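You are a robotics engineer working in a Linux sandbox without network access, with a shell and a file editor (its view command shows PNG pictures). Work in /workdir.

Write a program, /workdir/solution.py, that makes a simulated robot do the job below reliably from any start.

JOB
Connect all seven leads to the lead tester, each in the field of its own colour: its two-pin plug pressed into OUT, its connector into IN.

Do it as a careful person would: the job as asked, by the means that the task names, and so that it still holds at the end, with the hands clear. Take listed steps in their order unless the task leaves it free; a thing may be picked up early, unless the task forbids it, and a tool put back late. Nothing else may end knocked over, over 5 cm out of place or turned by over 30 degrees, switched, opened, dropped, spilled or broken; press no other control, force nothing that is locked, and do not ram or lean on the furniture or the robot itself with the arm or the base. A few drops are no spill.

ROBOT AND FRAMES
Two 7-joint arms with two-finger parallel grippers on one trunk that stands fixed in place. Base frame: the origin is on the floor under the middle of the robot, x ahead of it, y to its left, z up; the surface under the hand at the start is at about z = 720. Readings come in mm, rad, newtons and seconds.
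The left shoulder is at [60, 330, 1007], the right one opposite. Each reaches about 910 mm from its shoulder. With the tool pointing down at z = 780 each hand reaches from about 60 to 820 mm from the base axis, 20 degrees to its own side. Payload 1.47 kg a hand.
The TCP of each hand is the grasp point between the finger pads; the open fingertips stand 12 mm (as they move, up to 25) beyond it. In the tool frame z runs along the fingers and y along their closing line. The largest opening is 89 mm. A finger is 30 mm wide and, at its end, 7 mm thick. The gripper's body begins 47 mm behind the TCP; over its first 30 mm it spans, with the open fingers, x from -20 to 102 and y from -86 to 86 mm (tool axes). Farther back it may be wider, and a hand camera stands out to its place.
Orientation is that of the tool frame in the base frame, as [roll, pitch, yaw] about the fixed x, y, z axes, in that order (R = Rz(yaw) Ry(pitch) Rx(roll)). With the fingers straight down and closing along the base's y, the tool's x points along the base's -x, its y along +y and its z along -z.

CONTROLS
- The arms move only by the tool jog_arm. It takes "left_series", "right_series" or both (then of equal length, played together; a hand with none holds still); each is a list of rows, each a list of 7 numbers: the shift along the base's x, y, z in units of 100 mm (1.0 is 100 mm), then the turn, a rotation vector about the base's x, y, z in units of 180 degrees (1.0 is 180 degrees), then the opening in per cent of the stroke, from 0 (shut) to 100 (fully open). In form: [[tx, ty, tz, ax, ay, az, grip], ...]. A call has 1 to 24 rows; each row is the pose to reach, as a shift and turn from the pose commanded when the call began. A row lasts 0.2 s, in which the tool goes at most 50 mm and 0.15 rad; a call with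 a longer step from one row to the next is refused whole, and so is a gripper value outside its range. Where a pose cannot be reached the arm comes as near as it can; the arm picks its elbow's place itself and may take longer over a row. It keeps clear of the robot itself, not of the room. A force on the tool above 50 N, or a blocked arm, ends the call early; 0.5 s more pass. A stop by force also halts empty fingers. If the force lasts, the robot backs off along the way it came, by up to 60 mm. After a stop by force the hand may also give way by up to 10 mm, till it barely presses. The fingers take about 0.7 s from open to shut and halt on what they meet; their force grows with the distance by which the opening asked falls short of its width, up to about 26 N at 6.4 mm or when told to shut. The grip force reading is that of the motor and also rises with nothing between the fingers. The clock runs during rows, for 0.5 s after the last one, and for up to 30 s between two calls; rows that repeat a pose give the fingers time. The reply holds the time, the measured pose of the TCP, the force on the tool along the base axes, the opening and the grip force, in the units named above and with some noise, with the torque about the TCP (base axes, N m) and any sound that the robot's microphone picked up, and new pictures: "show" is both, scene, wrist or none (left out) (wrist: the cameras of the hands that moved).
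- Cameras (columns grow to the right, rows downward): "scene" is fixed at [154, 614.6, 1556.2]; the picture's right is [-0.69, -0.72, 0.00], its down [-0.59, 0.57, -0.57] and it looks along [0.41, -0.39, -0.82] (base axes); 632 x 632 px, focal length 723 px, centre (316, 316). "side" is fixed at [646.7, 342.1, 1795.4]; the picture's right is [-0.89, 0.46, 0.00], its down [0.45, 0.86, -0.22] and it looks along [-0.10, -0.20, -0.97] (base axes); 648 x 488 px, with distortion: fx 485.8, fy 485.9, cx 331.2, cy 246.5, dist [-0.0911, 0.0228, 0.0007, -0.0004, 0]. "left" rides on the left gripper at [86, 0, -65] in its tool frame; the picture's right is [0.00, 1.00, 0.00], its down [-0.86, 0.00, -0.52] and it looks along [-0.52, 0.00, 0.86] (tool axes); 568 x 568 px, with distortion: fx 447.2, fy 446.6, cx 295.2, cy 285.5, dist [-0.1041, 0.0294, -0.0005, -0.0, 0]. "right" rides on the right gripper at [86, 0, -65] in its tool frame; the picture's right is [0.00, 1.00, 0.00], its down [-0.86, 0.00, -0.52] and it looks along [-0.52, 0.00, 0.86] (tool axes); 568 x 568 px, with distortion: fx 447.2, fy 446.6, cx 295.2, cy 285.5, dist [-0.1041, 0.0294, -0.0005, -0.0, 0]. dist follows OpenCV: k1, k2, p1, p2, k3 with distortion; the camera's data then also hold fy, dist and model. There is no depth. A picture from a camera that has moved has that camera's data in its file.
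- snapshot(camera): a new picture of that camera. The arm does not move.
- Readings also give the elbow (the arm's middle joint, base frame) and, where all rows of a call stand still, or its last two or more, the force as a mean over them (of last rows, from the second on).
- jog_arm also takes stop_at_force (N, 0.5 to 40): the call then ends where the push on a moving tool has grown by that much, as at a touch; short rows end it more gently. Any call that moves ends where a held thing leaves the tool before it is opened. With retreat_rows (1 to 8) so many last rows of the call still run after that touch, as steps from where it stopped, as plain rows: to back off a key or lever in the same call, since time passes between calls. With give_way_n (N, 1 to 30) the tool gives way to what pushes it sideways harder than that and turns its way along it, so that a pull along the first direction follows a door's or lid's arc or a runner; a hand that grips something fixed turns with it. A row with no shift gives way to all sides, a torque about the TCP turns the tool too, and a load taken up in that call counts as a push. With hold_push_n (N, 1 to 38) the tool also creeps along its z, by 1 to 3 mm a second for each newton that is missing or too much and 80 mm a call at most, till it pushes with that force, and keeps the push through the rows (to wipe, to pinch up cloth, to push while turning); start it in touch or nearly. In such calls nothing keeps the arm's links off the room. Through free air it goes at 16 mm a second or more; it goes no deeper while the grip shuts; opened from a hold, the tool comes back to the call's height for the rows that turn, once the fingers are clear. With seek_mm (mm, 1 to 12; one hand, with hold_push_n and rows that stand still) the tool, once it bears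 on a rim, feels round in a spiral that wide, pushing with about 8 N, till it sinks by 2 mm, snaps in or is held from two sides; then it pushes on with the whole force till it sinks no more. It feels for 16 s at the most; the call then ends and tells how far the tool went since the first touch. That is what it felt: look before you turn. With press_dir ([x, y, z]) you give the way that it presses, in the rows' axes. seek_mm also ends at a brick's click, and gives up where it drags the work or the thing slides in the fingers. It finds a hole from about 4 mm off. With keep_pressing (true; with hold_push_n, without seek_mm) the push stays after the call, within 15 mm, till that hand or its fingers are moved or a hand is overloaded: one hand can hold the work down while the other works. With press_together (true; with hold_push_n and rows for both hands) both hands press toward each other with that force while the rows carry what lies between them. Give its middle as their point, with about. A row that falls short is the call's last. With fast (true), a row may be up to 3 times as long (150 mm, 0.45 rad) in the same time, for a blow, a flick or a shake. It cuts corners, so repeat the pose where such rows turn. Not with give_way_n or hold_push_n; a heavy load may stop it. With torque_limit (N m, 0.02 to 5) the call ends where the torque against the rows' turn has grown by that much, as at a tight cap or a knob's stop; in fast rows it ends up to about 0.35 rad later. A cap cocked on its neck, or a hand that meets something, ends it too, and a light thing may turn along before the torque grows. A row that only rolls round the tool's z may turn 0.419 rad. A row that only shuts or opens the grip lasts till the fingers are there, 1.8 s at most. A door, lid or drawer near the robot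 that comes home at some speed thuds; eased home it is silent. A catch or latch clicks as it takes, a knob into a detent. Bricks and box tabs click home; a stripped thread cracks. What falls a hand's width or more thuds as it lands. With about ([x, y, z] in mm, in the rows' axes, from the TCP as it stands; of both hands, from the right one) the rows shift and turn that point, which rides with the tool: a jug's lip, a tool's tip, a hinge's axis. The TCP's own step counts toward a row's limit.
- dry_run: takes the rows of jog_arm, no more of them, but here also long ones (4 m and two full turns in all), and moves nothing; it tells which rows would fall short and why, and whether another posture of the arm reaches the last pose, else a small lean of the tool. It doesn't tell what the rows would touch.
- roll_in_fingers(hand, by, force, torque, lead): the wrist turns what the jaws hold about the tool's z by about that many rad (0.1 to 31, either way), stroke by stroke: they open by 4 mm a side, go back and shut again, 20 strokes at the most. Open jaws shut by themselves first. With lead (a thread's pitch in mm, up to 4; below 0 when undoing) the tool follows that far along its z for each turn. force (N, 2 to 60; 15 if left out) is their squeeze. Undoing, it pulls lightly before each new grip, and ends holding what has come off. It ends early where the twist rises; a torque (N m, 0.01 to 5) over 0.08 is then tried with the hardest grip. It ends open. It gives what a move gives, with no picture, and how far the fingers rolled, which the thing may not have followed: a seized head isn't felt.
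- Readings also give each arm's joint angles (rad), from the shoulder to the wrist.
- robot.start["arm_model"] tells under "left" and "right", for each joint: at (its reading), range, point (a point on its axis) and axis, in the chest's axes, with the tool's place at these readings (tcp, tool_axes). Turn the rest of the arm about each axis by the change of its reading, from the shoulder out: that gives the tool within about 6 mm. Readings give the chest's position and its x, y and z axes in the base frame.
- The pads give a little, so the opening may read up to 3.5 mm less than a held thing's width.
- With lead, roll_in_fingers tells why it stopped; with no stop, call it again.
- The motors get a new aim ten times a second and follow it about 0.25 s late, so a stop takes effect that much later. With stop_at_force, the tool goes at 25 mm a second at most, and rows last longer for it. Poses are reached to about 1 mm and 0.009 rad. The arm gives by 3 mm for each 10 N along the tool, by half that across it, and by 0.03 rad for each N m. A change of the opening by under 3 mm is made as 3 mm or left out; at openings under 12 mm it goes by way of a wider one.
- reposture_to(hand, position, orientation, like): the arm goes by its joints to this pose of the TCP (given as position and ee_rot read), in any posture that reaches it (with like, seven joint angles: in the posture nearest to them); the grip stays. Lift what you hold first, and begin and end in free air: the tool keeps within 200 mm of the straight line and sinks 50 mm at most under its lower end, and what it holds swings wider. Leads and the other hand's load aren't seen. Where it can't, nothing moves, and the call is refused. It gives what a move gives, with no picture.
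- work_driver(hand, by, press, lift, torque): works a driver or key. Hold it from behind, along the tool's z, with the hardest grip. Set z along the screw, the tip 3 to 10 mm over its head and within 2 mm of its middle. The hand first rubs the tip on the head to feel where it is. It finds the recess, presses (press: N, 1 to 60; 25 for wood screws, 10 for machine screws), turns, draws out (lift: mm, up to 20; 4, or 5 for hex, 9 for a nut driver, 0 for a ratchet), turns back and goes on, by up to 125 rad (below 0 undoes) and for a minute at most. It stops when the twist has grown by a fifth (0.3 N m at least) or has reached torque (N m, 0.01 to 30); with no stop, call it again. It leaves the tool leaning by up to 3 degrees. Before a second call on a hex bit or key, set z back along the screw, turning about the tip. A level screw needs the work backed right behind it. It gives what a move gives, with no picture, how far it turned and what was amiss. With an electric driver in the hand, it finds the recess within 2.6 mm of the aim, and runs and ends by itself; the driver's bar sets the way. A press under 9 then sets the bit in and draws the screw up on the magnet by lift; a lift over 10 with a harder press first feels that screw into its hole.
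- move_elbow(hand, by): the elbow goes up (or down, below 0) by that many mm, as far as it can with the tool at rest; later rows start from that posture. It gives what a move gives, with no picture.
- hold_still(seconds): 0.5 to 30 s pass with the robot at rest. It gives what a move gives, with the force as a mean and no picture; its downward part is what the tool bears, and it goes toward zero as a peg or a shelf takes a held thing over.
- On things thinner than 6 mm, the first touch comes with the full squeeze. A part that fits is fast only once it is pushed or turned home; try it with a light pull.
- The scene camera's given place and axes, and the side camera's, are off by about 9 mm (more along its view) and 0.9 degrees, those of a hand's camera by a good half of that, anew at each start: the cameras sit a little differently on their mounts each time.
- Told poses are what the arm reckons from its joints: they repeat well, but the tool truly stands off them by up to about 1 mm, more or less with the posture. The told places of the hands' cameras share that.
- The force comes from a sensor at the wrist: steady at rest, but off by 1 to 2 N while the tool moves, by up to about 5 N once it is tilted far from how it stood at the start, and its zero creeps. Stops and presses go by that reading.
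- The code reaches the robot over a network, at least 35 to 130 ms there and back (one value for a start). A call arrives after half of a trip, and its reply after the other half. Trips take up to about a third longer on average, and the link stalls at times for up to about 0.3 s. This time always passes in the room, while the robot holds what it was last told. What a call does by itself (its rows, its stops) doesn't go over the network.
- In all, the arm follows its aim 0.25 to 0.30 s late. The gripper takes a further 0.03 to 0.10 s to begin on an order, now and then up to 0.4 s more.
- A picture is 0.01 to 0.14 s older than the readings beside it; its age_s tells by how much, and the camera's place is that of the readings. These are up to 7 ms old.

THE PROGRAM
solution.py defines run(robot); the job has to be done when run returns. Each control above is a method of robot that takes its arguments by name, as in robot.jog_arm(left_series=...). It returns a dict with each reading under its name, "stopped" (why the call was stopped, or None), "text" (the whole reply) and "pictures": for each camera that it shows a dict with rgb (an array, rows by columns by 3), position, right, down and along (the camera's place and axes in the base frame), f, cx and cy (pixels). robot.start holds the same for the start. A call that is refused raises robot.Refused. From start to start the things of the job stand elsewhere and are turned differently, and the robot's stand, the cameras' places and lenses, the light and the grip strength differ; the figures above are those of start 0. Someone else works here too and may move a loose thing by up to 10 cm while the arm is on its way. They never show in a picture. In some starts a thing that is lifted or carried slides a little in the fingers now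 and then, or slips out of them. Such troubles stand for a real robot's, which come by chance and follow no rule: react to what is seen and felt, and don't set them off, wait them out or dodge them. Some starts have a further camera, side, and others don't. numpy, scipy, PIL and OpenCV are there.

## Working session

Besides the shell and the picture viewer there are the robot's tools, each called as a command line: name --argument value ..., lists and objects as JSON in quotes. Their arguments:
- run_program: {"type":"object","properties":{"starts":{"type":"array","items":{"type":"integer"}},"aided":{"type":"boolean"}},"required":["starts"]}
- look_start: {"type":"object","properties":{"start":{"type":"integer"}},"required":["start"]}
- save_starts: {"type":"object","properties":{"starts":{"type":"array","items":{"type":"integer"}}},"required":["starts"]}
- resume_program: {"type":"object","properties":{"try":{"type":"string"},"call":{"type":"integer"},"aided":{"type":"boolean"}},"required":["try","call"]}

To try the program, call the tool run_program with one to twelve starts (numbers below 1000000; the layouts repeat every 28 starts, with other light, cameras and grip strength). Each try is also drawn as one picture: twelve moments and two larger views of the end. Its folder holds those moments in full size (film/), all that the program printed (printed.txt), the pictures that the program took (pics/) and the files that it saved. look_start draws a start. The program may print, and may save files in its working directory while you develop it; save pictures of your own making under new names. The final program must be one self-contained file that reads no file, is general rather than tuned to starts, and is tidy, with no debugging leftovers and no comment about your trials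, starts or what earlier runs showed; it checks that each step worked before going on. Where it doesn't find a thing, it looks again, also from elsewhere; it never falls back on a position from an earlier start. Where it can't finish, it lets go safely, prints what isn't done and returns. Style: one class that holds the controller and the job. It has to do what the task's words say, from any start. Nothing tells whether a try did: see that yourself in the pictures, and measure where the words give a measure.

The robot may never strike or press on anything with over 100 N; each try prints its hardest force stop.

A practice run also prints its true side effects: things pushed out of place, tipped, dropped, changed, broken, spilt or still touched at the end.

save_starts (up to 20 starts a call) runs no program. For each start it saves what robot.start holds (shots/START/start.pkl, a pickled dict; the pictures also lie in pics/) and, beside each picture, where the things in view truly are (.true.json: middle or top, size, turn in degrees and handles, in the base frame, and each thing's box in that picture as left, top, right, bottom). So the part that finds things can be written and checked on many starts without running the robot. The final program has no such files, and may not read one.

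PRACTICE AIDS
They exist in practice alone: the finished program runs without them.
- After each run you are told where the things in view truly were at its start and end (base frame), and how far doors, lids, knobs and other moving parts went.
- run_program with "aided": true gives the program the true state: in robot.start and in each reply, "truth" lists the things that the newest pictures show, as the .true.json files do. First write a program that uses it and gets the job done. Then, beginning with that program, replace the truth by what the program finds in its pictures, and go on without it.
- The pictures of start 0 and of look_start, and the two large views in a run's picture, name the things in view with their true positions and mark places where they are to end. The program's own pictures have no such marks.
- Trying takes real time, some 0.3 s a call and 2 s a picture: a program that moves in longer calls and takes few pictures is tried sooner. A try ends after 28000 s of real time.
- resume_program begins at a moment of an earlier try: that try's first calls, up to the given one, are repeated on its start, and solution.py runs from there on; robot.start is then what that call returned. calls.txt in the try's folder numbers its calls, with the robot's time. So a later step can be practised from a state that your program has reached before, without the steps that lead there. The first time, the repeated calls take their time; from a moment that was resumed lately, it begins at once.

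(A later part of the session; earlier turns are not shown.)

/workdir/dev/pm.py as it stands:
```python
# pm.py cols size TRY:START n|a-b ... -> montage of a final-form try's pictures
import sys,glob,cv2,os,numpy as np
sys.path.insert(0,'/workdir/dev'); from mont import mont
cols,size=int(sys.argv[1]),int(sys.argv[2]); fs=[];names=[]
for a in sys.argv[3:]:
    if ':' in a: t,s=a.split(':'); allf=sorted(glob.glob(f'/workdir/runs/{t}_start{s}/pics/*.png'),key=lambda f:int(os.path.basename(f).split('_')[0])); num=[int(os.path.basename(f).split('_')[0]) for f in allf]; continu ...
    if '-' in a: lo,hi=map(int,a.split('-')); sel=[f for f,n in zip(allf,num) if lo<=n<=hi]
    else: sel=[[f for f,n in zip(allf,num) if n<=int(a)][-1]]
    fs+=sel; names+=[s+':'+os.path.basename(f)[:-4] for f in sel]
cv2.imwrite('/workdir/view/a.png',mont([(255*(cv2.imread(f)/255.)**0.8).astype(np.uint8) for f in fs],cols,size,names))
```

View /workdir/runs/040_start367/film.png

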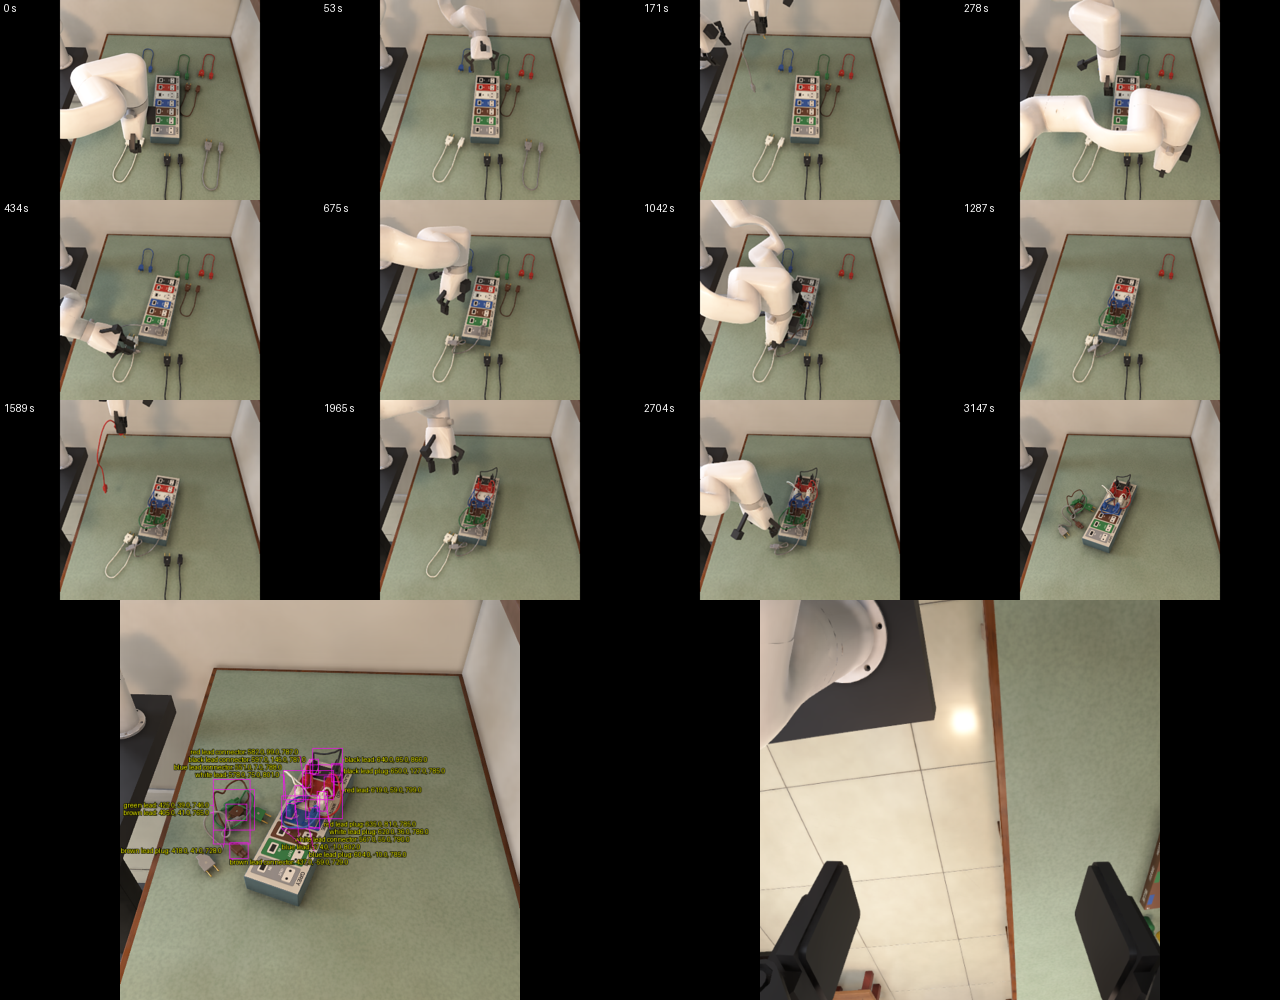

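```bash
cd /workdir && wc -l src/*.py && cat src/h_job.py
```

```text
   147 src/a_geom.py
    68 src/a_hand.py
   160 src/b_tester.py
   193 src/c_arm.py
    54 src/d_parts.py
   271 src/e_see.py
    59 src/f_room.py
   106 src/g_grips.py
   971 src/h_job.py
  2029 total


# ---------------------------------------------------------------- the job
# One hand lifts a lead by an end and the other takes the end that hangs down. The plug goes in, then the connector.
# The fields are done from right to left, and each cord's slack is left on the side that is done.

TIME_LIMIT = 4500.0


class Setback(Exception):
    """A step didn't work."""


class LeadJob:
    def __init__(self, robot):
        self.robot, self.now = robot, robot.start
        self.chains = {hand: arm_chain(robot.start, hand) for hand in HANDS}
        self.openings = {hand: OPEN for hand in HANDS}
        self.mounts = {hand: np.eye(4) for hand in HANDS}
        self.whites = {}
        self.tester, self.tester_known = None, False
        self.room = walls(560)
        self.loose = {}
        self.guesses = {}
        self.recent = {}
        self.held = {}
        self.failed_picks = []
        self.failed_catches = []
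        self.laid = []
        self.seated = set()

    # ------------------------------------------------------------ controls

    def tool(self, hand):
        return pose(self.now[hand + '_position'], Rotation.from_euler('xyz', self.now[hand + '_ee_rot']).as_matrix())

    def joints(self, hand):
        return np.array(self.now[hand + '_joint angles'])

    def gap(self, hand):
        return self.now[hand + '_finger_gap']

    def drive(self, hands, stages, step=45.0, swing=0.14, rest=0, **options):
        """Takes tools along straight lines through stages of targets; returns why they were stopped, or None."""
        path = joint_steps([self.tool(hand) for hand in hands], stages, step, swing)
        path += path[-1:] * rest
        for first in range(0, len(path), 22):
            series = {}
            for hand, goals in zip(hands, zip(*path[first:first + 22])):
                start = self.tool(hand)
                series[hand + '_series'] = np.array([[*(goal - start)[:3, 3] / 100, *turn_vector(goal @ inverse(start)) / np.pi,
                                                      100 * self.openings[hand] / OPEN] for goal in goals]).tolist()
            self.now = self.robot.jog_arm(**series, **options)
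            if self.now['stopped']:
                return self.now['stopped']
        return None

    def move(self, hand, *targets, opening=None, **options):
        if opening is not None:
            self.openings[hand] = opening
        return self.drive([hand], [[target] for target in targets or [self.tool(hand)]], **options)

    def go(self, hand, *targets, **options):
        stopped = self.move(hand, *targets, **options)
        if stopped:
            raise Setback(stopped)

    def reposture(self, hand, goal, joints):
        try:
            self.now = self.robot.reposture_to(hand=hand, position=goal[:3, 3].tolist(), like=joints.tolist(),
                                               orientation=Rotation.from_matrix(goal[:3, :3]).as_euler('xyz').tolist())
        except self.robot.Refused:
            return False
        return not self.now['stopped']

    def picture(self, hand):
        return self.robot.snapshot(camera=hand)['pictures'][hand]

    def look(self, hand):
        view = make_view(self.picture(hand), hand, self.tool(hand), self.gap(hand), self.mounts[hand])
        return classify(view, self.tester, self.whites[hand]) if self.whites else view

    # ------------------------------------------------------------ getting about

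    def parked(self, hand):
        return arm_at(self.chains[hand], PARKED)[0]

    def solids(self, hand, without=None, joints=None):
        """Blocks round all that this hand may not touch. Unless its joints are given, an empty other arm is parked."""
        blocks = list(self.room)
        if hand:
            mate = other(hand)
            if joints is None:
                joints = self.joints(mate) if mate in self.held else PARKED
            blocks += arm_blocks(self.chains[mate], joints, 28 if mate in self.held else OPEN)
        if self.tester is not None:
            blocks.append(block(self.tester, TESTER_NEAR - 3, TESTER_FAR + 3, -TESTER_END - 3, TESTER_END + 3, -TESTER_HEIGHT, 0))
        blocks += [part_block(end[1], part) for end, part in self.loose.items() if end != without]
        return blocks + [part_block(end[1], upright(self.tester, *end, SEATED[end[1]])) for end in self.seated if end != without]

    def surroundings(self, hand):
        blocks = self.solids(hand, joints=self.joints(other(hand)))
        return eased(blocks, arm_balls(self.chains[hand], self.joints(hand), self.gap(hand)))

    def cords(self):
        """Blocks round the room that cords may take up."""
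        blocks = [block(np.eye(4), 180, 1500, -1500, 1500, 0, TABLE + 70)]
        for colour in {colour for colour, _ in self.seated}:
            blocks.append(block(self.tester @ pose(socket_place(colour, 'plug')), -110, 70, -90, 70, 0, 150))
        for hand in self.held:
            blocks.append(block(self.tool(hand), -80, -10, -60, 60, 0, 350))
        return blocks

    def ways(self, hand, goal, legs):
        """Ways of the empty hand to a pose from which the legs can be run.

        Each is (targets, posture): the posture, if any, is taken by the joints at the second target."""
        chain, gap, solids = self.chains[hand], self.openings[hand], self.solids(hand)
        near, wide = packed(solids), packed(solids + self.cords())
        up, over = raised(chain, self.tool(hand), gap), raised(chain, goal, gap)
        for way in ([([goal], gap, wide)], [([up], gap, near), ([over], gap, wide), ([goal], gap, near)]):
            joints = rehearse(chain, self.joints(hand), way)
            if joints is not None and abs(joints[2]) < 0.7 and rehearse(chain, joints, legs) is not None:
                yield [targets[0] for targets, _, _ in way], None
        for swivel in SWIVELS:
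            posture = posture_near(chain, swivel, over)
            if posture is not None and rehearse(chain, posture, [([over, goal], gap, near)] + legs) is not None:
                yield [up, over, goal], posture

    def visit(self, hand, goal, legs=()):
        """Brings the empty hand to a pose from which the legs can be run; False where there is no way."""
        for targets, posture in self.ways(hand, goal, list(legs)):
            self.park(other(hand))
            if posture is not None:
                self.rise(hand)
                if not self.reposture(hand, targets[1], posture):
                    self.park(hand)
                    if not self.reposture(hand, targets[1], posture):
                        continue
            self.go(hand, *(targets if posture is None else [goal]))
            return True
        return False

    def glide(self, hand, postures):
        """Takes an arm by its joints through postures that lie close together."""
        for posture in postures:
            if not self.reposture(hand, arm_at(self.chains[hand], posture)[0], posture):
                raise Setback('the arm cannot change its posture')

    def run_any(self, hand, routes, step=45.0, swing=0.14, beyond=(), **options):
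        """Runs the first of some routes that the arm can follow without touching anything; False if there is none.

        The arm must be able to go on through the poses beyond. If need be, it takes another posture on the first leg."""
        chain, gap, solids, routes = self.chains[hand], self.gap(hand), self.surroundings(hand), list(routes)
        for seed, route in itertools.product([None] + SWIVELS + LEANING, routes):
            found = passage(chain, self.joints(hand), seed, [(steps(route[0], [*route, *beyond], step, swing), gap, solids)])
            if found:
                self.glide(hand, found[0])
                self.go(hand, *route, step=step, swing=swing, **options)
                return True
        return False

    def run_together(self, stages):
        """Moves both hands through stages, each a target for each hand, if the arms can."""
        stages = [[stage[hand] for hand in HANDS] for stage in stages]
        if not rehearse_together([self.chains[hand] for hand in HANDS], [self.joints(hand) for hand in HANDS],
                                 stages, self.solids(None)):
            return False
        stopped = self.drive(HANDS, stages, *GENTLE, stop_at_force=12)
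        if stopped:
            raise Setback(stopped)
        return True

    def rise(self, hand):
        up = raised(self.chains[hand], self.tool(hand), self.openings[hand])
        if distance(up, self.tool(hand))[0] > 8:
            self.go(hand, up)

    def straighten(self, hand):
        """Raises the elbow over the line from the shoulder to the wrist; the tool keeps its pose."""
        legs = [([self.tool(hand)], self.gap(hand), self.surroundings(hand))]
        found = passage(self.chains[hand], self.joints(hand), SWIVELS[0], legs)
        if found and len(found[0]) > 1:
            self.glide(hand, found[0])

    def is_out(self, hand):
        return distance(self.parked(hand), self.tool(hand))[0] > 15

    def park(self, hand):
        if self.is_out(hand) and hand not in self.held:
            self.rise(hand)
            if not self.reposture(hand, self.parked(hand), PARKED):
                self.go(hand, self.parked(hand))

    def handy(self, place):
        """The hand to look at a place with: the one that is out already, if it is not too far."""
        return min(HANDS, key=lambda hand: np.linalg.norm(place - self.chains[hand]['points'][0]) - 150 * self.is_out(hand))

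    def view_of(self, hand, place, direction, reach):
        """A view of a place along a direction, or None where the hand can't take one."""
        heading = yaw_of(self.tool(hand))
        for change in np.radians((0, 35, -35, 70, -70, 110, -110, 180)):
            goal = looking_at(place, unit(np.array(direction, float)), reach, heading + change)
            if any(posture is None for _, posture in itertools.islice(self.ways(hand, goal, []), 1)):
                self.visit(hand, goal)
                return self.look(hand)
        goal = looking_at(place, unit(np.array(direction, float)), reach, np.pi + SIDE[hand] * 0.7)
        return self.look(hand) if self.visit(hand, goal) else None

    # ------------------------------------------------------------ taking stock

    def survey(self):
        views = []
        for hand in HANDS:
            for x, y, lean in ((380, 300, 0), (520, 290, -0.17), (520, 60, -0.17), (370, 60, 0)):
                place = (x, SIDE[hand] * y + (40 if y < 100 else 0), 1060)
                if self.visit(hand, pose(place, facing(np.pi + SIDE[hand] * 0.44, lean))):
                    views.append(self.look(hand))
        return views

    def take_stock(self):
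        views = self.survey()
        self.tester, match = find_tester(views)
        if match < 0.3:
            raise Setback('the tester is not in sight')
        close = []
        for hand in HANDS[::-1]:
            place = apply(self.tester, (-28, SIDE[hand] * 70, 0))
            for heading, lean, reach in ((10, 0, 260), (10, -35, 200), (60, 25, 200), (100, 50, 190)):
                axes = facing(np.pi + SIDE[hand] * np.radians(heading), np.radians(lean))
                if self.visit(hand, pose(place - axes @ (CAMERA + reach * np.array([-0.34, 0, 0.94])), axes)):
                    close.append(self.look(hand))
        for reach in (14.0, 5.0):
            tracks = [(view, track_tester(view, self.tester, reach)) for view in views + close]
            self.tester, self.mounts = calibrate([(view, *track[1:]) for view, track in tracks if track], self.tester)
            for view in views + close:
                mounted(view, self.mounts[view['hand']])
        self.whites = {hand: np.median([white for view in views + close if view['hand'] == hand
                                        for white in panel_white(view, self.tester)], axis=0) for hand in HANDS}
        views = [classify(view, self.tester, self.whites[view['hand']]) for view in views]
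        for colour in FIELDS:
            self.find_lead(views, colour)
        left, things = map_table(views, self.tester, self.loose.values())
        self.room = walls(left) + things
        self.tester_known = True

    def find_lead(self, views, colour):
        """Notes where the ends of a lead lie flat on the table."""
        plane = grid(240, 980, -520, 680, 4).reshape(-1, 3) + Z * (TABLE + 8)
        known = []
        for end in self.free_ends(colour):
            sights = [sight(view, colour, known) for view in views]
            fits = [fit_part(sights, end[1], place, 'lying') for place in lumps(sights, plane, 4)]
            best = max(fits, key=lambda fit: fit['likeness'], default=None)
            self.loose.pop(end, None)
            if best and best['likeness'] > 0.3:
                self.loose[end], self.guesses[colour] = best['pose'], best['pose'][:3, 3]
                known.append((end[1], best['pose']))

    # ------------------------------------------------------------ finding a lead

    def free_ends(self, colour):
        return [(colour, kind) for kind in PIECES if (colour, kind) not in self.seated]

    def held_part(self, hand):
        return self.tool(hand) @ inverse(self.held[hand]['grip'])

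    def sights(self, views, colour, known=(), hanging=False):
        """What views show of a lead's plastic, less the ends that are known, seated or held."""
        alike = [colour, *(() if hanging else KIN[colour])]
        known = [*known, *((end[1], upright(self.tester, *end, SEATED[end[1]])) for end in self.seated if end[0] in alike),
                 *((hold['end'][1], self.held_part(hand)) for hand, hold in self.held.items())]
        absent = [name for name in FIELDS if hanging or not self.free_ends(name)]
        return [sight(view, colour, known, absent, hanging) for view in views if view]

    def look_closely(self, colour, place):
        """Looks from two sides for a lead's ends at a place, and notes those that are there; they are no fixed things."""
        hand = self.handy(place)
        views = [self.view_of(hand, place, self.tester[:3, :3] @ (0.25, side * 0.45, -1), 280)
                 for side in (SIDE[hand], -SIDE[hand])]
        known, ends = [], self.free_ends(colour)
        while ends:
            fits = best_fits(self.sights(views, colour, known), [kind for _, kind in ends], box_points(90, 90, -40, 40, 4) + place, 3)
            if not fits or fits[0]['likeness'] < 0.35:
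                break
            end = colour, fits[0]['kind']
            self.loose[end], self.recent[end] = fits[0]['pose'], views
            self.room = [solid for solid in self.room if distance(solid[0], self.loose[end])[0] > 45]
            known.append((end[1], fits[0]['pose']))
            ends.remove(end)
< truncated lines 301-706 >
...angle) > 5 or (abs(angle) < 0.25 and np.linalg.norm(place - part[:3, 3]) < 25):
                continue
            route = orbit(self.tool(holder), part[:3, 3], angle, place - part[:3, 3])
            joints = rehearse(self.chains[holder], self.joints(holder), [(route, 28, clear)])
            joints = joints if joints is None else posture_near(self.chains[holder], SWIVELS[0], route[-1])
            faces = [pose(place, turn(Z * (angle + error)) @ face[:3, :3]) for error in errors]
            if (joints is not None and abs(joints[6]) < 2.75
                    and all(self.catching(hand, hold, face, joints) is not None for face in faces)):
                if not self.run_any(holder, [route], step=12, swing=0.1):
                    self.park(hand)
                    self.go(holder, *route, step=12, swing=0.1)
                return place
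        raise Setback('its hanging end cannot be got at')

    def close_in(self, hold, part, sights):
        """Looks once more at a hanging end from close by, and grips it. Where it sits askew, the hand turns round it."""
        hand, (colour, kind) = hold['hand'], hold['end']
        self.go(hand, part @ hold['grip'] @ pose(-130 * Z))
        part = polished(sights + self.sights([self.look(hand)], colour, hanging=True), kind, part)
        self.go(hand, part @ hold['grip'] @ pose(-60 * Z), opening=hold['width'] + 30)
        self.go(hand, part @ hold['grip'], step=20)
        for skew in (16, -16):
            if not 1.5 < self.shut(hold) < 8:
                break
            self.go(hand, opening=hold['width'] + 14)
            self.run_any(hand, [[rolled(part, skew) @ hold['grip']]], swing=0.06, rest=5)
        self.grip(hold)

    def offer(self, hand):
        """Lifts a held lead till its other end hangs at the hanging place."""
        for detour in ([], [[self.above(hand, shifted(self.tool(hand), 40 * Z))]]):
            self.run_any(hand, detour, *GENTLE)
            if self.run_any(hand, self.offering_routes(self.held[hand], self.tool(hand)), step=30):
                return
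        raise Setback('the hand cannot lift it')

    def catch(self, hand):
        """Takes the end that hangs from the other hand."""
        holder = other(hand)
        end, place = mate_of(self.held[holder]['end']), self.hanging_place(holder)
        if distance(self.tool(holder), self.offering(self.held[holder]))[0] > 30:
            self.park(hand)
            self.offer(holder)
        try:
            for _ in range(4):
                self.straighten(holder)
                part, sights = self.see_hanging(hand, end, place)
                for hold, face in self.approaches(hand, end, part):
                    postures = self.catching(hand, hold, face)
                    if postures is not None:
                        self.glide(hand, postures)
                        return self.close_in(hold, face, sights)
                place = self.present(hand, end, part)
            raise Setback('its hanging end cannot be got at')
        except Setback:
            self.failed_catches.append(end)
            raise

    # ------------------------------------------------------------ seating the ends

    def holder(self, kind):
        return next(hand for hand, hold in self.held.items() if hold['end'][1] == kind)

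    def over_socket(self, hand, x, y, z):
        """The tool pose that holds an end upright, its tip at a place (tester's axes) from its socket."""
        hold = self.held[hand]
        return shifted(upright(self.tester, *hold['end'], TIP[hold['end'][1]]) @ hold['grip'], self.tester[:3, :3] @ (x, y, z))

    def tip_height(self, hand):
        return (self.tool(hand) - self.over_socket(hand, 0, 0, 0))[2, 3]

    def above(self, hand, tool):
        """A pose over another, with the fingers down, from which the arm can take any posture."""
        return in_reach(self.chains[hand], pose(tool[:3, 3] + (-10, 0, 60), facing(INWARD[hand])))

    def come_abreast(self):
        """Brings both hands side by side in front of the tester, their cameras toward the robot.

        The upper hand turns first, while the cord runs down from it and cannot wind round its fingers.
        If the cord goes taut all the same, the lower hand lets go."""
        lower, upper = sorted(HANDS, key=lambda hand: self.tool(hand)[2, 3])
        top, bottom = self.tool(upper), self.tool(lower)
        if (top - bottom)[2, 3] > 150:
            places = [bottom[:3, 3] + (x, SIDE[upper] * y, z) for x, y, z in ((45, 150, 210), (90, 150, 200), (45, 190, 180))]
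            turns = both_ways(yaw_of(top), INWARD[upper])
            routes = [[tool] + orbit(tool, place, angle, 0 * Z) for place in places
                      for tool in [pose(place, top[:3, :3])] for angle in turns]
            try:
                turned = self.run_any(upper, routes, 25, stop_at_force=18)
            except Setback:
                self.failed_catches.append(self.held[lower]['end'])
                self.withdraw(lower)
                raise
            if turned and not self.run_any(lower, [[self.abreast(lower, bottom)]], 25):
                self.go(lower, self.abreast(lower, bottom), step=8, swing=0.05, stop_at_force=12)
        for hand in HANDS:
            self.straighten(hand)
        if not self.run_together([{hand: pose(self.in_front(SIDE[hand] * 110, 210), facing(INWARD[hand])) for hand in HANDS}]):
            raise Setback('the hands are in each other\'s way')

    def gather(self):
        """Brings the plug before its field, and the connector to where it waits; at each new try that is closer by."""
        hand, waiting = self.holder('plug'), self.holder('connector')
        end, span = self.held[hand]['end'], self.held[hand].get('span', 1.0)
        self.held[hand]['span'] = 0.78 * span
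        self.come_abreast()
        front, low, over, near, home = (self.over_socket(hand, *place) for place in
                                        ((-70, 0, 60), (-70, 0, 7), (0, 0, 45), (0, 0, 7), (0, 0, -15)))
        for (x, y), (change, lean) in itertools.product(WAITING_PLACES[end[0] != FIELDS[0]:], ((0, 0), (0.6, 0), (0, -0.35))):
            wait = pose(apply(self.tester, socket_place(*end) + span * np.array([x, SIDE[waiting] * y, 160])),
                        facing(INWARD[waiting] + SIDE[waiting] * change, lean))
            if (self.run_together([{hand: self.above(hand, front), waiting: wait}])
                    and self.run_any(hand, [[front, low, near], [over, near]], *GENTLE, beyond=[home], stop_at_force=12)):
                return
        raise Setback('the hands cannot bring it to its field')

    def carry(self, hand, *places, **options):
        """Takes the tip of a held end through places by its socket; a hand with the other end goes along."""
        shifts = [(self.over_socket(hand, *place) - self.tool(hand))[:3, 3] for place in places]
        self.drive(list(self.held), [[shifted(self.tool(one), by) for one in self.held] for by in shifts], 15, **options)

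    def line_up(self, hand):
        """Looks at the tester from over a socket; if it has been moved, the held end goes after it."""
        before, self.tester = self.tester, followed([self.look(hand)], self.tester)
        if not is_near(before, self.tester, 6, 0.04):
            self.move(hand, shifted(self.tool(hand), 55 * Z), step=15)
            self.carry(hand, (0, 0, 60), stop_at_force=10)
            self.go(hand, self.over_socket(hand, 0, 0, 60), self.over_socket(hand, 0, 0, 7), step=15, stop_at_force=10)

    def plough(self, hand, furrow):
        """Feels on the panel how far the held end stands out, then pushes cords off the socket along places (x, y)."""
        hold = self.held[hand]
        own = socket_place(*hold['end'])[1]
        room = min(y - own - 36 for y in [own + 108, TESTER_END + 24, *(socket_place(*end)[1] for end in self.seated)] if y > own)
        self.carry(hand, (0, 0, 45), (-16, room, 45), (-16, room, 8), stop_at_force=10)
        self.move(hand, self.over_socket(hand, -16, room, -12), step=2, stop_at_force=2)
        hold['grip'] = pose(-X * min(self.tip_height(hand), 4)) @ hold['grip']
        for x, y in ((-16, room), *furrow):
            self.carry(hand, (x, min(y, room), 2), stop_at_force=6)

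    def shift_grip(self, hand):
        """Takes a half seated end anew, squarely over its socket and so high that the fingers stay off the panel."""
        hold, height = self.held[hand], self.tip_height(hand)
        seated = upright(self.tester, *hold['end'], SEATED[hold['end'][1]]) @ hold['grip']
        rise = np.clip(self.tester[2, 3] + 6 - lowest(hand_at(seated, hold['width'])), 0, 10)
        self.go(hand, opening=hold['width'] + 8)
        self.go(hand, shifted(self.over_socket(hand, 0, 0, height + rise), 3 * unit(seated[:3, 2] * (1, 1, 0))), step=4)
        self.grip(dict(hold, grip=inverse(upright(self.tester, *hold['end'], TIP[hold['end'][1]] + height)) @ self.tool(hand)))

    def has_snapped(self):
        return 'heard: snap' in self.now['text']

    def press_in(self, hand):
        """Seats the held end that stands over its socket, and lets go of it."""
        for force, reach, furrow, regrip in TRIES:
            self.line_up(hand)
            if furrow:
                self.plough(hand, furrow)
            self.go(hand, self.over_socket(hand, 0, 0, reach + 1), step=20)
            self.move(hand, rest=1, hold_push_n=force, press_dir=[0, 0, -1], seek_mm=reach)
            if not self.has_snapped() and regrip and self.tip_height(hand) < -9:
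                self.shift_grip(hand)
                self.move(hand, shifted(self.tool(hand), -32 * Z), step=1.5, stop_at_force=35)
            if self.has_snapped():
                self.seated.add(self.held[hand]['end'])
                return self.withdraw(hand)
            self.go(hand, shifted(self.tool(hand), 24 * Z), step=8)
        self.go(hand, self.over_socket(hand, -40, 0, 70))
        self.held[hand]['seating'] = False
        raise Setback('it does not go in')

    def seat_plug(self):
        hand = self.holder('plug')
        self.gather()
        self.press_in(hand)
        self.park(hand)

    def seat_connector(self):
        hand = self.holder('connector')
        side = np.clip((self.tool(hand) - self.over_socket(hand, 0, 0, 0))[:3, 3] @ self.tester[:3, 1], -50, 50)
        ways = [((-20, side, 65), (-30, 0, 7), (0, 0, 7)), ((0, side / 2, 65), (0, 0, 7)), ((0, 0, 65), (0, 0, 7))]
        routes = [[self.over_socket(hand, *place) for place in way] for way in ways]
        for detour in ([], [[self.above(hand, routes[0][0])]]):
            self.run_any(hand, detour, *GENTLE)
            if self.run_any(hand, routes, *GENTLE, beyond=[self.over_socket(hand, 0, 0, -12)]):
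                return self.press_in(hand)
        self.held[hand]['seating'] = False

    # ------------------------------------------------------------ the whole job

    def take_up(self, colour):
        plan = self.plan(colour)
        if not plan or not (self.may_keep(plan) or all(end in self.loose for end in self.free_ends(colour))):
            self.locate(colour)
            plan = self.plan(colour)
        ends = self.free_ends(colour)
        if not plan and len(ends) == 1:
            plan = self.plan_turning(ends[0])
            if (not plan or self.laid.count(ends[0]) % 4 == 3) and self.pull_out(mate_of(ends[0])):
                return
        if not plan:
            raise Setback('the hands cannot get at it' if any(end in self.loose for end in ends) else 'it is not in sight')
        self.take(plan)

    def advance(self, colour):
        """Does the next step for a lead."""
        self.note_slips()
        unfit = [hand for hand, hold in self.held.items() if not hold['seating']]
        if not self.held:
            self.take_up(colour)
        elif len(self.free_ends(colour)) == 1:
            self.put_down(*unfit) if unfit else self.seat_connector()
        elif len(self.held) == 1:
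            (hand, hold), = self.held.items()
            self.catch(other(hand)) if self.may_keep(hold) else self.put_down(hand)
        else:
            unfit = [hand for hand in unfit if self.air_holds(hand, self.held[hand]['end'])[0]['seating']]
            self.put_down(unfit[0]) if unfit else self.seat_plug()

    def note_slips(self):
        """Forgets what has slipped from the fingers, and draws the empty hands back."""
        for hand in HANDS:
            if hand in self.held and self.gap(hand) < max(self.held[hand]['width'] - 5, 0.7):
                self.guesses[self.held.pop(hand)['end'][0]] = self.tool(hand)[:3, 3]
            if hand not in self.held and self.openings[hand] < OPEN:
                self.withdraw(hand)

    def let_go(self):
        """Puts down what the hands hold."""
        self.note_slips()
        for hand in sorted(self.held, key=lambda hand: self.tool(hand)[2, 3]):
            if not self.attempt(self.put_down, hand) and hand in self.held:
                self.set_down(hand)

    def attempt(self, step, *arguments):
        """Runs a step; False, with the reason printed, where it meets a setback, a fit breaks down or a call is refused."""
        try:
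            step(*arguments)
        except (Setback, ValueError, self.robot.Refused) as setback:
            print(*arguments, 'setback:', setback)
            return False
        return True

    def connect(self, colour):
        """Works at a lead till it is connected. After two setbacks in a row it starts afresh, after six it gives up."""
        outcomes = []
        while self.free_ends(colour) and outcomes.count(False) < 6 and len(outcomes) < 30 and self.now['time_s'] < TIME_LIMIT:
            outcomes.append(self.attempt(self.advance, colour) if self.tester_known else self.attempt(self.take_stock))
            if outcomes[-2:] == [False, False]:
                self.attempt(self.let_go)
        any(self.attempt(self.let_go) for _ in range(3))

    def inspect(self):
        """Looks over the tester; ends whose socket shows empty no longer count as seated."""
        for hand in HANDS:
            for x in (0.35, 0.0):
                view = self.view_of(hand, apply(self.tester, (-28, SIDE[hand] * 70, 0)), self.tester[:3, :3] @ (x, 0, -1), 340)
                for index in see_openings(view, self.tester, 2.5)[0] if view else ():
                    self.seated.discard((FIELDS[index // 3], 'connector' if index % 3 == 2 else 'plug'))

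    def undone(self):
        return [end for colour in FIELDS for end in self.free_ends(colour)]

    def run(self):
        for _ in range(3):
            for colour in FIELDS:
                self.connect(colour)
            if self.tester_known and self.attempt(self.inspect) and not self.undone():
                break
        for hand in HANDS:
            self.attempt(self.park, hand)
        print('Not done: ' + ', '.join(map(' '.join, self.undone())) if self.undone() else 'All seven leads are connected.')


def run(robot):
    LeadJob(robot).run()
```

```bash
cd /workdir && sed -n 298,520p src/h_job.py
```

```text
            if everywhere:
                views, room = self.survey(), box_points(370, 600, 8, 120, 7) + (610, 80, TABLE)
            else:
                views = [self.view_of(hand, guess + axes @ (0, side * 70, 0), axes @ (0.2, -side * 0.1, -1), 400)
                         for side in (-SIDE[hand], SIDE[hand])]
                room = box_points(260, 320, 8, 90, 6) + guess
            visited = []
            for fit in best_fits(self.sights(views, colour), [kind for _, kind in ends], room, 8):
                place, enough = fit['pose'][:3, 3], all if fit['likeness'] > 0.15 else any
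                if enough(end in self.loose for end in ends) or len(visited) == 3:
                    break
                if all(np.linalg.norm(place - seen) > 60 for seen in visited):
                    self.look_closely(colour, place)
                    visited.append(place)
            if any(end in self.loose for end in ends):
                return

    # ------------------------------------------------------------ planning how to take an end up

    def can_seat(self, hand, end, grip):
        return stretch(self.chains[hand], upright(self.tester, *end, SEATED[end[1]]) @ grip) < 638

    def air_holds(self, hand, end):
        """The holds from which a hand can seat an end that it takes where that stands or hangs; the best first."""
        kind = end[1]
        grips = [slanted_grip(np.radians(slant), FINGER_FRONT[kind], -LYING[kind] - 6, WIDTH[kind]) for slant in AIR_SLANTS[kind]]
        return [{'hand': hand, 'end': end, 'grip': grip, 'width': WIDTH[kind], 'seating': self.can_seat(hand, end, grip)}
                for grip in [grip for grip in grips if self.can_seat(hand, end, grip)] or grips]

    def role_cost(self, hand, end):
        """How ill it suits that this hand has this end, and the other hand the other end."""
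        plug_hand = hand if end[1] == 'plug' else other(hand)
        return (40 * (not self.air_holds(plug_hand, (end[0], 'plug'))[0]['seating'])
                + 20 * (not self.air_holds(other(plug_hand), (end[0], 'connector'))[0]['seating'])
                + 14 * (plug_hand == 'right' and end[0] != FIELDS[-1]))

    def laying_cost(self, end):
        """How ill it suits to lay a lead out by this end and take it anew; the more often, the worse."""
        return self.role_cost(self.best_hand(end), end) + 9 + 4 * sum(colour == end[0] for colour, _ in self.laid)

    def keeping_cost(self, hold):
        return self.role_cost(hold['hand'], hold['end']) + 20 * (not hold['seating'])

    def may_keep(self, hold):
        """Is it better to go on from this hold than to lay the lead out?"""
        return mate_of(hold['end']) in self.seated or self.keeping_cost(hold) <= min(self.laying_cost(hold['end']), 54)

    def best_hand(self, end):
        return min(HANDS, key=lambda hand: self.role_cost(hand, end))

    def picks(self, end, manner):
        """Ways to take a loose end in one of the MANNERS, the best first."""
        kind, part, solids, found = end[1], self.loose[end], packed(self.solids(None, end)), []
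        rolls, skews, bite = MANNERS[manner]
        grips = {'seating': SEATING_GRIPS[kind], 'edgewise': EDGEWISE_GRIPS}.get(manner, LIFTING_GRIPS)
        seating = grips is not LIFTING_GRIPS
        for (rank, (slant, round_part, spin)), roll, skew, face in itertools.product(enumerate(grips), rolls, skews, (0, 180)):
            width, half = (2 * LYING[kind], WIDTH[kind] / 2) if round_part else (WIDTH[kind], LYING[kind])
            width, front = (CORD_WIDTH, -31) if manner == 'cord' else (width, FINGER_FRONT[kind] + max(20 - abs(slant), 0) / 4)
            askew = rolled(spun(rolled(part, face + round_part), skew), roll)
            opening = width + max(14, 0.75 * abs(skew), 0.45 * abs(roll))
            for depth in np.arange(-half - 3, half - max(bite, 4 + width / 2 * np.sin(np.radians(abs(roll)))), 1.0):
                grip = spun(slanted_grip(np.radians(slant), front, depth, width), spin)
                pick, grip = askew @ grip, rolled(np.eye(4), round_part) @ grip
                hands = [hand for hand in HANDS if stretch(self.chains[hand], pick) < 642
                         and (not seating or self.can_seat(hand, end, grip))]
                if pick[2, 2] > -0.45 or not hands:
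                    break
                if room_for_fingers(pick, (width, opening), solids) > 0.9:
                    cost = 0.4 * rank + abs(roll) / 5 + abs(skew) / 6 + (depth + half) / 2 + 5 * (manner == 'cord')
                    cost += 8 * sum(is_near(pick, failed, 15, 0.5) for failed in self.failed_picks)
                    found += [{'hand': hand, 'end': end, 'pick': pick, 'width': width, 'opening': opening, 'grip': grip,
                               'seating': seating, 'cost': cost + stretch(self.chains[hand], pick) / 300}
                              for hand in hands]
                    break
        return sorted(found, key=lambda plan: plan['cost'])

    def in_front(self, y, height):
        """The place at some y and height in the free strip between the robot and the tester."""
        along = apply(inverse(self.tester), (450, y, 0))[1]
        return np.array([np.clip(apply(self.tester, (-185, along, 0))[0], 340, 430), y, TABLE + height])

    def hanging_place(self, holder, height=130):
        return self.in_front(SIDE[holder] * 60, height)

    def abreast(self, hand, caught):
        """Where a hand goes first with an end that it has caught at a pose."""
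        return pose(caught[:3, 3] + (0, SIDE[hand] * 70, 70), facing(INWARD[hand]))

    def hanging_routes(self, hand, start, last):
        """Routes that lift a lead by one end till it hangs free, and bring it round the seated leads to a last pose."""
        x, y, _ = apply(inverse(self.tester), start[:3, 3])
        places, taken = [start[:3, 3]], [socket_place(*end)[1] for end in self.seated]
        if taken and x > -150:
            beside = min(min(y, min(taken) - 150), max(y, max(taken) + 110), key=lambda beside: abs(beside - y))
            places = apply(self.tester, [(x, beside, 0), (-170, beside, 0)])
        places = [in_reach(self.chains[hand], pose(np.append(place[:2], HANGING), DOWN))[:3, 3] for place in [*places, last[:3, 3]]]
        return [[shifted(start, 50 * Z)] + turning_route(places, yaw_of(start), change) + [last]
                for change in both_ways(yaw_of(start), yaw_of(last))]

    def offering(self, hold):
        """The tool pose at which the other end of a held lead hangs at the hanging place."""
        hand = hold['hand']
        return pose(self.hanging_place(hand) + (55, 0, 310), facing(INWARD[hand] * is_backward(hold['grip'])))

    def offering_routes(self, hold, start):
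        return self.hanging_routes(hold['hand'], start, self.offering(hold))

    def free_rows(self, rows, offsets):
        """Some values of y in front of the tester, sorted by how free the table is at offsets from them."""
        taken = [apply(part, -back * X) for part in self.loose.values() for back in (0, 60, 120, 170)] + [1000 * X]
        return sorted(rows, key=lambda y: -min(90, *(
            np.linalg.norm(taken - self.in_front(y + offset, 0), axis=1).min() for offset in offsets)))

    def laying_poses(self, hold, places, side):
        """Tool poses that hold an end just over some places on the table, its tip turned from one side."""
        grip = hold['grip']
        for level, place, away in itertools.product((1, 0), places, (1.57, 2.2, 3.0)):
            backward = is_backward(grip)
            axes = facing(yaw_of(self.tester) - side * away + np.pi * backward, level * np.arcsin(grip[0, 2]) * (1 - 2 * backward))
            yield pose(place + Z * (overhang(axes, hold) + 22), axes)

    def laying_routes(self, hold, start):
        """Routes that bring a held end just over the table, turned so that it is easily taken again."""
        hand, end = hold['hand'], hold['end']
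        if mate_of(end) in self.seated:
            side = SIDE[min(HANDS, key=lambda hand: (not self.air_holds(hand, end)[0]['seating'], hand == 'left'))]
            places = apply(self.tester, socket_place(*end) + [(-x, y, -TESTER_HEIGHT) for x in (130, 180, 90) for y in (0, -50, 50)])
            places = np.roll(places[places[:, 0] > 320], -self.laid.count(end), axis=0)
        else:
            side = SIDE[self.best_hand(end)]
            rows = self.free_rows((20, 80, -40, 140, -100), side * np.array([-30, 60, 150, 240]))[:3]
            places = [self.in_front(y, 0) for y in rows]
            for down in self.laying_poses(hold, places, side):
                last = in_reach(self.chains[hand], pose(self.in_front(down[1, 3] + side * 230, 420), facing(yaw_of(down))))
                half = shifted(between(last, down, 0.6), 70 * Z)
                yield from (route + [half, down] for route in self.hanging_routes(hand, start, last))
        for down in self.laying_poses(hold, places, side):
            yield [shifted(start, Z * max(TABLE + 130 - start[2, 3], 0)), shifted(down, 90 * Z), down]

    def completed(self, plan, routes):
        """The plan with one of the routes to follow the pick, if the arm can run it."""
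        hand, width, over = plan['hand'], plan['width'], way_in(plan['pick'], 70)
        solids = packed(self.solids(hand, plan['end']))
        approach = ([plan['pick']], plan['opening'], solids)
        for route in routes if any(self.ways(hand, over, [approach])) else ():
            legs = [approach, (route, width, solids)]
            if any(self.ways(hand, over, legs)):
                return dict(plan, route=route, legs=legs)
        return None

    def snags(self, plan):
        """Is the arm too short to bring the lead round the seated ones, in whose loops it may catch?"""
        places = even_points(np.array([tool[:3, 3] for tool in self.offering_routes(plan, plan['pick'])[0]]), 20)
        x, y, _ = apply(inverse(self.tester), places).T
        return any(((np.abs(x) < 50) & (np.abs(y - socket_place(*end)[1]) < 70)).any() for end in self.seated)

    def plan_lifting(self, colour):
        """A plan that offers a lead to the other hand, or else lays it out where that can be done; or None.

        A cord keeps a kink by the end that it has hung from, so that end is the one to take again."""
        def cost(plan):
            kink = mate_of(plan['end']) in self.laid and plan['end'] not in self.laid
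            return (plan['cost'] + min(self.keeping_cost(plan), self.laying_cost(plan['end'])) + 12 * kink
                    + 16 * self.snags(plan) + 10 * self.failed_catches.count(mate_of(plan['end'])))

        plans = [plan for end in self.free_ends(colour) if end in self.loose
                 for manner in ('seating', 'body', 'corners', 'cord') for plan in self.picks(end, manner)[:40]]
        for plan in sorted(plans, key=cost):
            routes = self.offering_routes if self.may_keep(plan) else self.laying_routes
            whole = self.completed(plan, itertools.islice(routes(plan, plan['pick']), 12))
            if whole:
                return whole
        return None

    def seating_routes(self, plan, home):
        """Routes that take a connector from its pick to before its socket; with the camera behind, it turns fingers down."""
        pick, lifted = plan['pick'], shifted(plan['pick'], 70 * Z)
        overs = [shifted(home, self.tester[:3, :3] @ (-60, y, 124)) for y in (-150, -70, 0)]
        if not is_backward(plan['grip']):
            return [[lifted, over] for over in overs]
        places = [np.append(pick[:2, 3], overs[-1][2, 3]), overs[-1][:3, 3]]
        return [[lifted, *turning_route(places, yaw_of(pick), change), overs[-1]]
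                for change in both_ways(yaw_of(pick), yaw_of(home))]

    def plan_seating(self, end):
        """A plan that takes a loose connector to its socket, where its plug is seated; or None."""
        if end not in self.loose or end[1] != 'connector':
            return None
        for plan in sorted(self.picks(end, 'seating') + self.picks(end, 'edgewise'), key=lambda plan: plan['cost']):
            home = upright(self.tester, *end, SEATED[end[1]]) @ plan['grip']
            if plan['cost'] < 12.5 and room_for_fingers(home, [plan['width']], packed(self.solids(plan['hand'], end))) > 0:
                whole = self.completed(plan, self.seating_routes(plan, home))
                if whole:
                    return whole
        return None

    def plan_turning(self, end):
        """A plan that just lifts a loose connector, whose plug is seated, to lay it down another way; or None."""
        plans = self.picks(end, 'body') + self.picks(end, 'corners') if end in self.loose and end[1] == 'connector' else []
        wholes = (self.completed(plan, [[shifted(plan['pick'], 70 * Z)]]) for plan in sorted(plans, key=lambda plan: plan['cost']))
        return next(filter(None, wholes), None)

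    def plan(self, colour):
        ends = self.free_ends(colour)
        return self.plan_lifting(colour) if len(ends) == 2 else self.plan_seating(ends[0])

    # ------------------------------------------------------------ taking up and putting down

    def aim(self, plan):
        """Looks at an end once more from over it; returns the pose for gripping it."""
        hand, end = plan['hand'], plan['end']
        self.visit(hand, way_in(plan['pick'], 70), plan['legs'])
        before = self.loose.pop(end)
        self.guesses[end[0]] = before[:3, 3]
        earlier, view = self.recent.pop(end, []), self.look(hand)
        sights = self.sights([view] + earlier, end[0])
        fit = fit_anyhow(sights, end[1], before[:3, 3]) if earlier else fit_part(sights, end[1], before[:3, 3], 'lying')
        part = min(fit['pose'], rolled(fit['pose'], 180), key=lambda part: distance(part, before)[1])
        least = 0.1 if is_near(part, before, 4, 0.12) else 0.35
        if min(fit['likeness'], likeness(sights_of(sights[:1], part[:3, 3]), end[1], part) + 0.15) < least:
            part = before
            if likeness([adapted(s, end[1], part) for s in sights_of(sights[:1], part[:3, 3])], end[1], part) < 0.6:
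```

```bash
cd /workdir && sed -n 520,712p src/h_job.py
```

```text
            if likeness([adapted(s, end[1], part) for s in sights_of(sights[:1], part[:3, 3])], end[1], part) < 0.6:
                self.loose.pop(mate_of(end), None)
                self.failed_picks.append(plan['pick'])
                raise Setback('it is not where it was')
        pick = part @ inverse(before) @ plan['pick']
        pick = shifted(pick, Z * max(TABLE + 1 - lowest(hand_at(pick, plan['width'])), 0))
        room = room_for_fingers(pick, (plan['width'], plan['opening']), packed(self.solids(None)))
        if not is_near(part, before, 8, 0.35) or room < -0.5:
            if earlier:
                self.loose[end], self.recent[end] = part, [view] + earlier[-2:]
            else:
                self.loose.pop(mate_of(end), None)
                self.look_closely(end[0], part[:3, 3])
            raise Setback('it does not lie as it seemed to')
        return pick

    def shut(self, hold):
        """Shuts the fingers; returns by how much they stay wider than the end that they should hold."""
        self.go(hold['hand'], opening=0)
        return self.gap(hold['hand']) - hold['width']

    def grip(self, hold):
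        error = self.shut(hold)
        if not -2 < error < 8:
            raise Setback('the fingers have not got it')
        self.held[hold['hand']] = dict(hold, seating=hold['seating'] and error < 1.5)

    def take(self, plan):
        """Takes a loose end and carries it along the plan's route."""
        hand, pick = plan['hand'], self.aim(plan)
        self.loose.pop(mate_of(plan['end']), None)
        self.failed_picks.append(pick)
        self.go(hand, way_in(pick, 25), opening=plan['opening'], step=15)
        self.go(hand, pick, stop_at_force=8)
        self.grip(plan)
        self.failed_picks.pop()
        if self.may_keep(plan):
            self.go(hand, *plan['route'], step=30)
        else:
            self.lay_out(hand, plan['route'])

    def lay_out(self, hand, route):
        """Lays a lead down along a route, once it has stopped swinging and so cannot land beyond the table's edge."""
        self.go(hand, *route[:-2], step=30)
        self.now = self.robot.hold_still(seconds=15)
        self.go(hand, *route[-2:], step=22)
        self.set_down(hand)

    def pull_out(self, end):
        """Takes a seated end out again, to start its lead afresh; False where no hand can."""
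        for hand in sorted(HANDS, key=lambda hand: self.role_cost(hand, end)):
            for hold in self.air_holds(hand, end)[:3]:
                home = upright(self.tester, *end, SEATED[end[1]]) @ hold['grip']
                way = [home @ pose(-back * Z) for back in (110, 15)]
                if hold['seating'] and self.visit(hand, self.above(hand, way[0])):
                    self.go(hand, opening=hold['width'] + 12)
                    if self.run_any(hand, [way], *GENTLE, stop_at_force=12):
                        self.go(hand, home, stop_at_force=12)
                        self.grip(hold)
                        self.seated.discard(end)
                        self.loose.pop(mate_of(end), None)
                        self.go(hand, shifted(home, 50 * Z), step=5)
                        return True
                    self.go(hand, opening=OPEN)
        return False

    def withdraw(self, hand):
        """Opens the fingers a little, draws them off what they held, and lifts the hand clear."""
        self.held.pop(hand, None)
        self.move(hand, opening=min(self.gap(hand) + 9, OPEN))
        self.move(hand, self.tool(hand) @ pose(-55 * Z), step=20)
        tool = self.tool(hand)
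        aside = (-40, SIDE[hand] * 70 * (other(hand) in self.held), max(TABLE + 260 - tool[2, 3], 0))
        self.run_any(hand, [[pose(tool[:3, 3] + aside, facing(heading))] for heading in (yaw_of(tool), INWARD[hand])])
        self.move(hand, opening=OPEN)

    def set_down(self, hand):
        """Lowers a held end till it touches and lets go of it. Where that frees the lead, looks how it lies."""
        self.move(hand, shifted(self.tool(hand), -30 * Z), step=10, stop_at_force=3)
        end, place = self.held[hand]['end'], self.held_part(hand)[:3, 3]
        self.guesses[end[0]] = place
        self.withdraw(hand)
        if not self.held:
            self.laid.append(end)
            self.look_closely(end[0], place)

    def put_down(self, hand):
        """Lays a held end on the table in front of the tester. A hand with the other end goes down beside it."""
        hold, mate, side = self.held[hand], other(hand), SIDE[hand]
        if mate in self.held:
            self.come_abreast()
            axes = facing(INWARD[hand])
            height = overhang(axes, hold) + 12
            if not any(self.run_together([{hand: pose(self.in_front(y, height) - 20 * X, axes),
                                           mate: pose(self.in_front(y - side * 190, 190), facing(INWARD[mate]))}])
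                       for y in self.free_rows(side * np.array([110, 60, 160, 10]), (-40, 0, 40))):
                raise Setback('the hands cannot lay it down')
        else:
            self.park(mate)
            self.run_any(hand, self.laying_routes(hold, self.tool(hand)), step=30, stop_at_force=15)
        self.set_down(hand)

    # ------------------------------------------------------------ taking an end that hangs

    def wait_till_still(self, hand):
        """Waits until nothing swings in the picture of a hand's camera."""
        for _ in range(12):
            pictures = [self.picture(hand)['rgb']]
            for seconds in (0.5, 0.7):
                self.now = self.robot.hold_still(seconds=seconds)
                pictures.append(self.picture(hand)['rgb'])
                if differ(pictures[0], pictures[-1]):
                    break
            else:
                return
            self.now = self.robot.hold_still(seconds=6)

    def views_of_hanging(self, hand, place):
        """Views of what hangs at a place, once it is still: two by this hand, and one by the hand that it hangs from."""
        views = []
        for directions in HANGING_VIEWS:
            if any(self.visit(hand, looking_at(place, unit(np.array([x, -SIDE[hand] * y, -1])), 310, np.pi + SIDE[hand] * 0.4))
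                   for x, y in directions):
                if not views:
                    self.wait_till_still(other(hand))
                views.append(self.look(hand))
        return views and views + [self.look(other(hand))]

    def see_hanging(self, hand, end, place):
        """The pose of the end that hangs from the other hand near a place, and the sights that show it."""
        holder = other(hand)
        for shift in (0 * X, (-30, -SIDE[holder] * 50, -10), (0, SIDE[holder] * 100, 0)):
            self.run_any(holder, [[shifted(self.tool(holder), shift)]] if any(shift) else [], step=12)
            views = self.views_of_hanging(hand, place)
            if views:
                self.tester, sights = followed(views, self.tester), self.sights(views, end[0], hanging=True)
                for fit in best_fits(sights, [end[1]], box_points(110, 130, -90, 100, 5) + place, 2, 'hanging'):
                    if fit['likeness'] > 0.2 and fit['pose'][2, 3] > TABLE + 35:
                        return polished(sights, end[1], fit['pose']), sights
        raise Setback('its hanging end is not in sight')

    def approaches(self, hand, end, part):
        """Holds of a hanging end that keep the hand off its cord, each with the end's pose for the face to take it by.

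        After a miss the hand comes in less steeply."""
        found, steepest = [], 0.92 if self.failed_catches.count(end) % 2 else 1.15
        for (rank, hold), face in itertools.product(enumerate(self.air_holds(hand, end)), (part, rolled(part, 180))):
            tool = face @ hold['grip']
            dip = np.arcsin(-tool[2, 2])
            if 0 < dip < min(steepest, 2.23 - np.arcsin(hold['grip'][0, 2])) and tool[2, 0] < 0.2:
                found.append((rank + 10 * max(0.6 - dip, 0), hold, face))
        return [choice[1:] for choice in sorted(found, key=lambda choice: choice[0])]

    def catching(self, hand, hold, face, foreseen=None):
        """The postures by which a hand gets before a hanging end, if it can take it so and carry it off; else None."""
        chain, solids = self.chains[hand], self.solids(hand, joints=foreseen)
        wide, near = (solids + [block(pose(apply(face, -45 * X)), -half, half, -half, half, 0, 260)] for half in (30, 4))
        way = [face @ hold['grip'] @ pose(-back * Z) for back in (130, 60, 0)]
        legs = [(way[:1], OPEN, eased(wide, arm_balls(chain, self.joints(hand), OPEN))), (way, hold['width'] + 30, packed(near))]
        back = [([self.abreast(hand, way[-1])], hold['width'], packed(self.solids(None)))]
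        for seed in [None] + SWIVELS + LEANING if -1.2 < SIDE[hand] * bearing(way[0]) < 0.3 else ():
            found = passage(chain, self.joints(hand), seed, legs)
            if found and any(passage(chain, found[1], seed, back) for seed in (None, SWIVELS[0])):
                return found[0]
        return None

    def present(self, hand, end, part):
        """Moves the holding hand so that this hand can take the hanging end; returns where that will hang."""
        holder, ranked, choices = other(hand), enumerate(self.approaches(hand, end, part)), []
        for (rank, (hold, face)), height, aside in itertools.product(ranked, (130, 180), (0.2, 0.5, 0.85)):
            for angle in both_ways(bearing(face @ hold['grip']), -SIDE[hand] * aside):
                choices.append((abs(angle) + 0.4 * rank + height / 100 + 3 * aside, angle, height, hold, face))
        clear = packed(self.solids(None))
        choices.sort(key=lambda choice: choice[0])
        for errors, (_, angle, height, hold, face) in itertools.product(((-0.2, 0.2), (0,)), choices):
            place = self.hanging_place(holder, height)
            if abs(angle) > 5 or (abs(angle) < 0.25 and np.linalg.norm(place - part[:3, 3]) < 25):
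                continue
            route = orbit(self.tool(holder), part[:3, 3], angle, place - part[:3, 3])
            joints = rehearse(self.chains[holder], self.joints(holder), [(route, 28, clear)])
            joints = joints if joints is None else posture_near(self.chains[holder], SWIVELS[0], route[-1])
            faces = [pose(place, turn(Z * (angle + error)) @ face[:3, :3]) for error in errors]
            if (joints is not None and abs(joints[6]) < 2.75
                    and all(self.catching(hand, hold, face, joints) is not None for face in faces)):
                if not self.run_any(holder, [route], step=12, swing=0.1):
                    self.park(hand)
                    self.go(holder, *route, step=12, swing=0.1)
                return place
        raise Setback('its hanging end cannot be got at')

    def close_in(self, hold, part, sights):
        """Looks once more at a hanging end from close by, and grips it. Where it sits askew, the hand turns round it."""
        hand, (colour, kind) = hold['hand'], hold['end']
```

```bash
cd /workdir && tail -5 runs/040_start367/calls.txt | cut -c1-250; grep -n -i "stop\|snap\b\|heard" runs/040_start367/calls.txt | head -5 | cut -c1-300; awk '{print}' runs/040_start367/calls.txt | sed -n 1290,1300p | cut -c1-250
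```

```text
1507 3142.5 s jog_arm
1508 3142.6 s snapshot
1509 3143.9 s jog_arm
1510 3144.0 s snapshot
1511 3146.8 s reposture_to
1290 2718.4 s jog_arm
1291 2725.2 s jog_arm
1292 2726.4 s jog_arm
1293 2727.6 s jog_arm
1294 2730.0 s jog_arm
1295 2735.0 s jog_arm
1296 2738.8 s jog_arm
1297 2745.2 s reposture_to
1298 2746.2 s jog_arm
1299 2746.2 s snapshot
1300 2747.3 s hold_still
```

```bash
cd /workdir && python dev/pm.py 6 300 040:367 1270-1400
```

```text
(no output)
```

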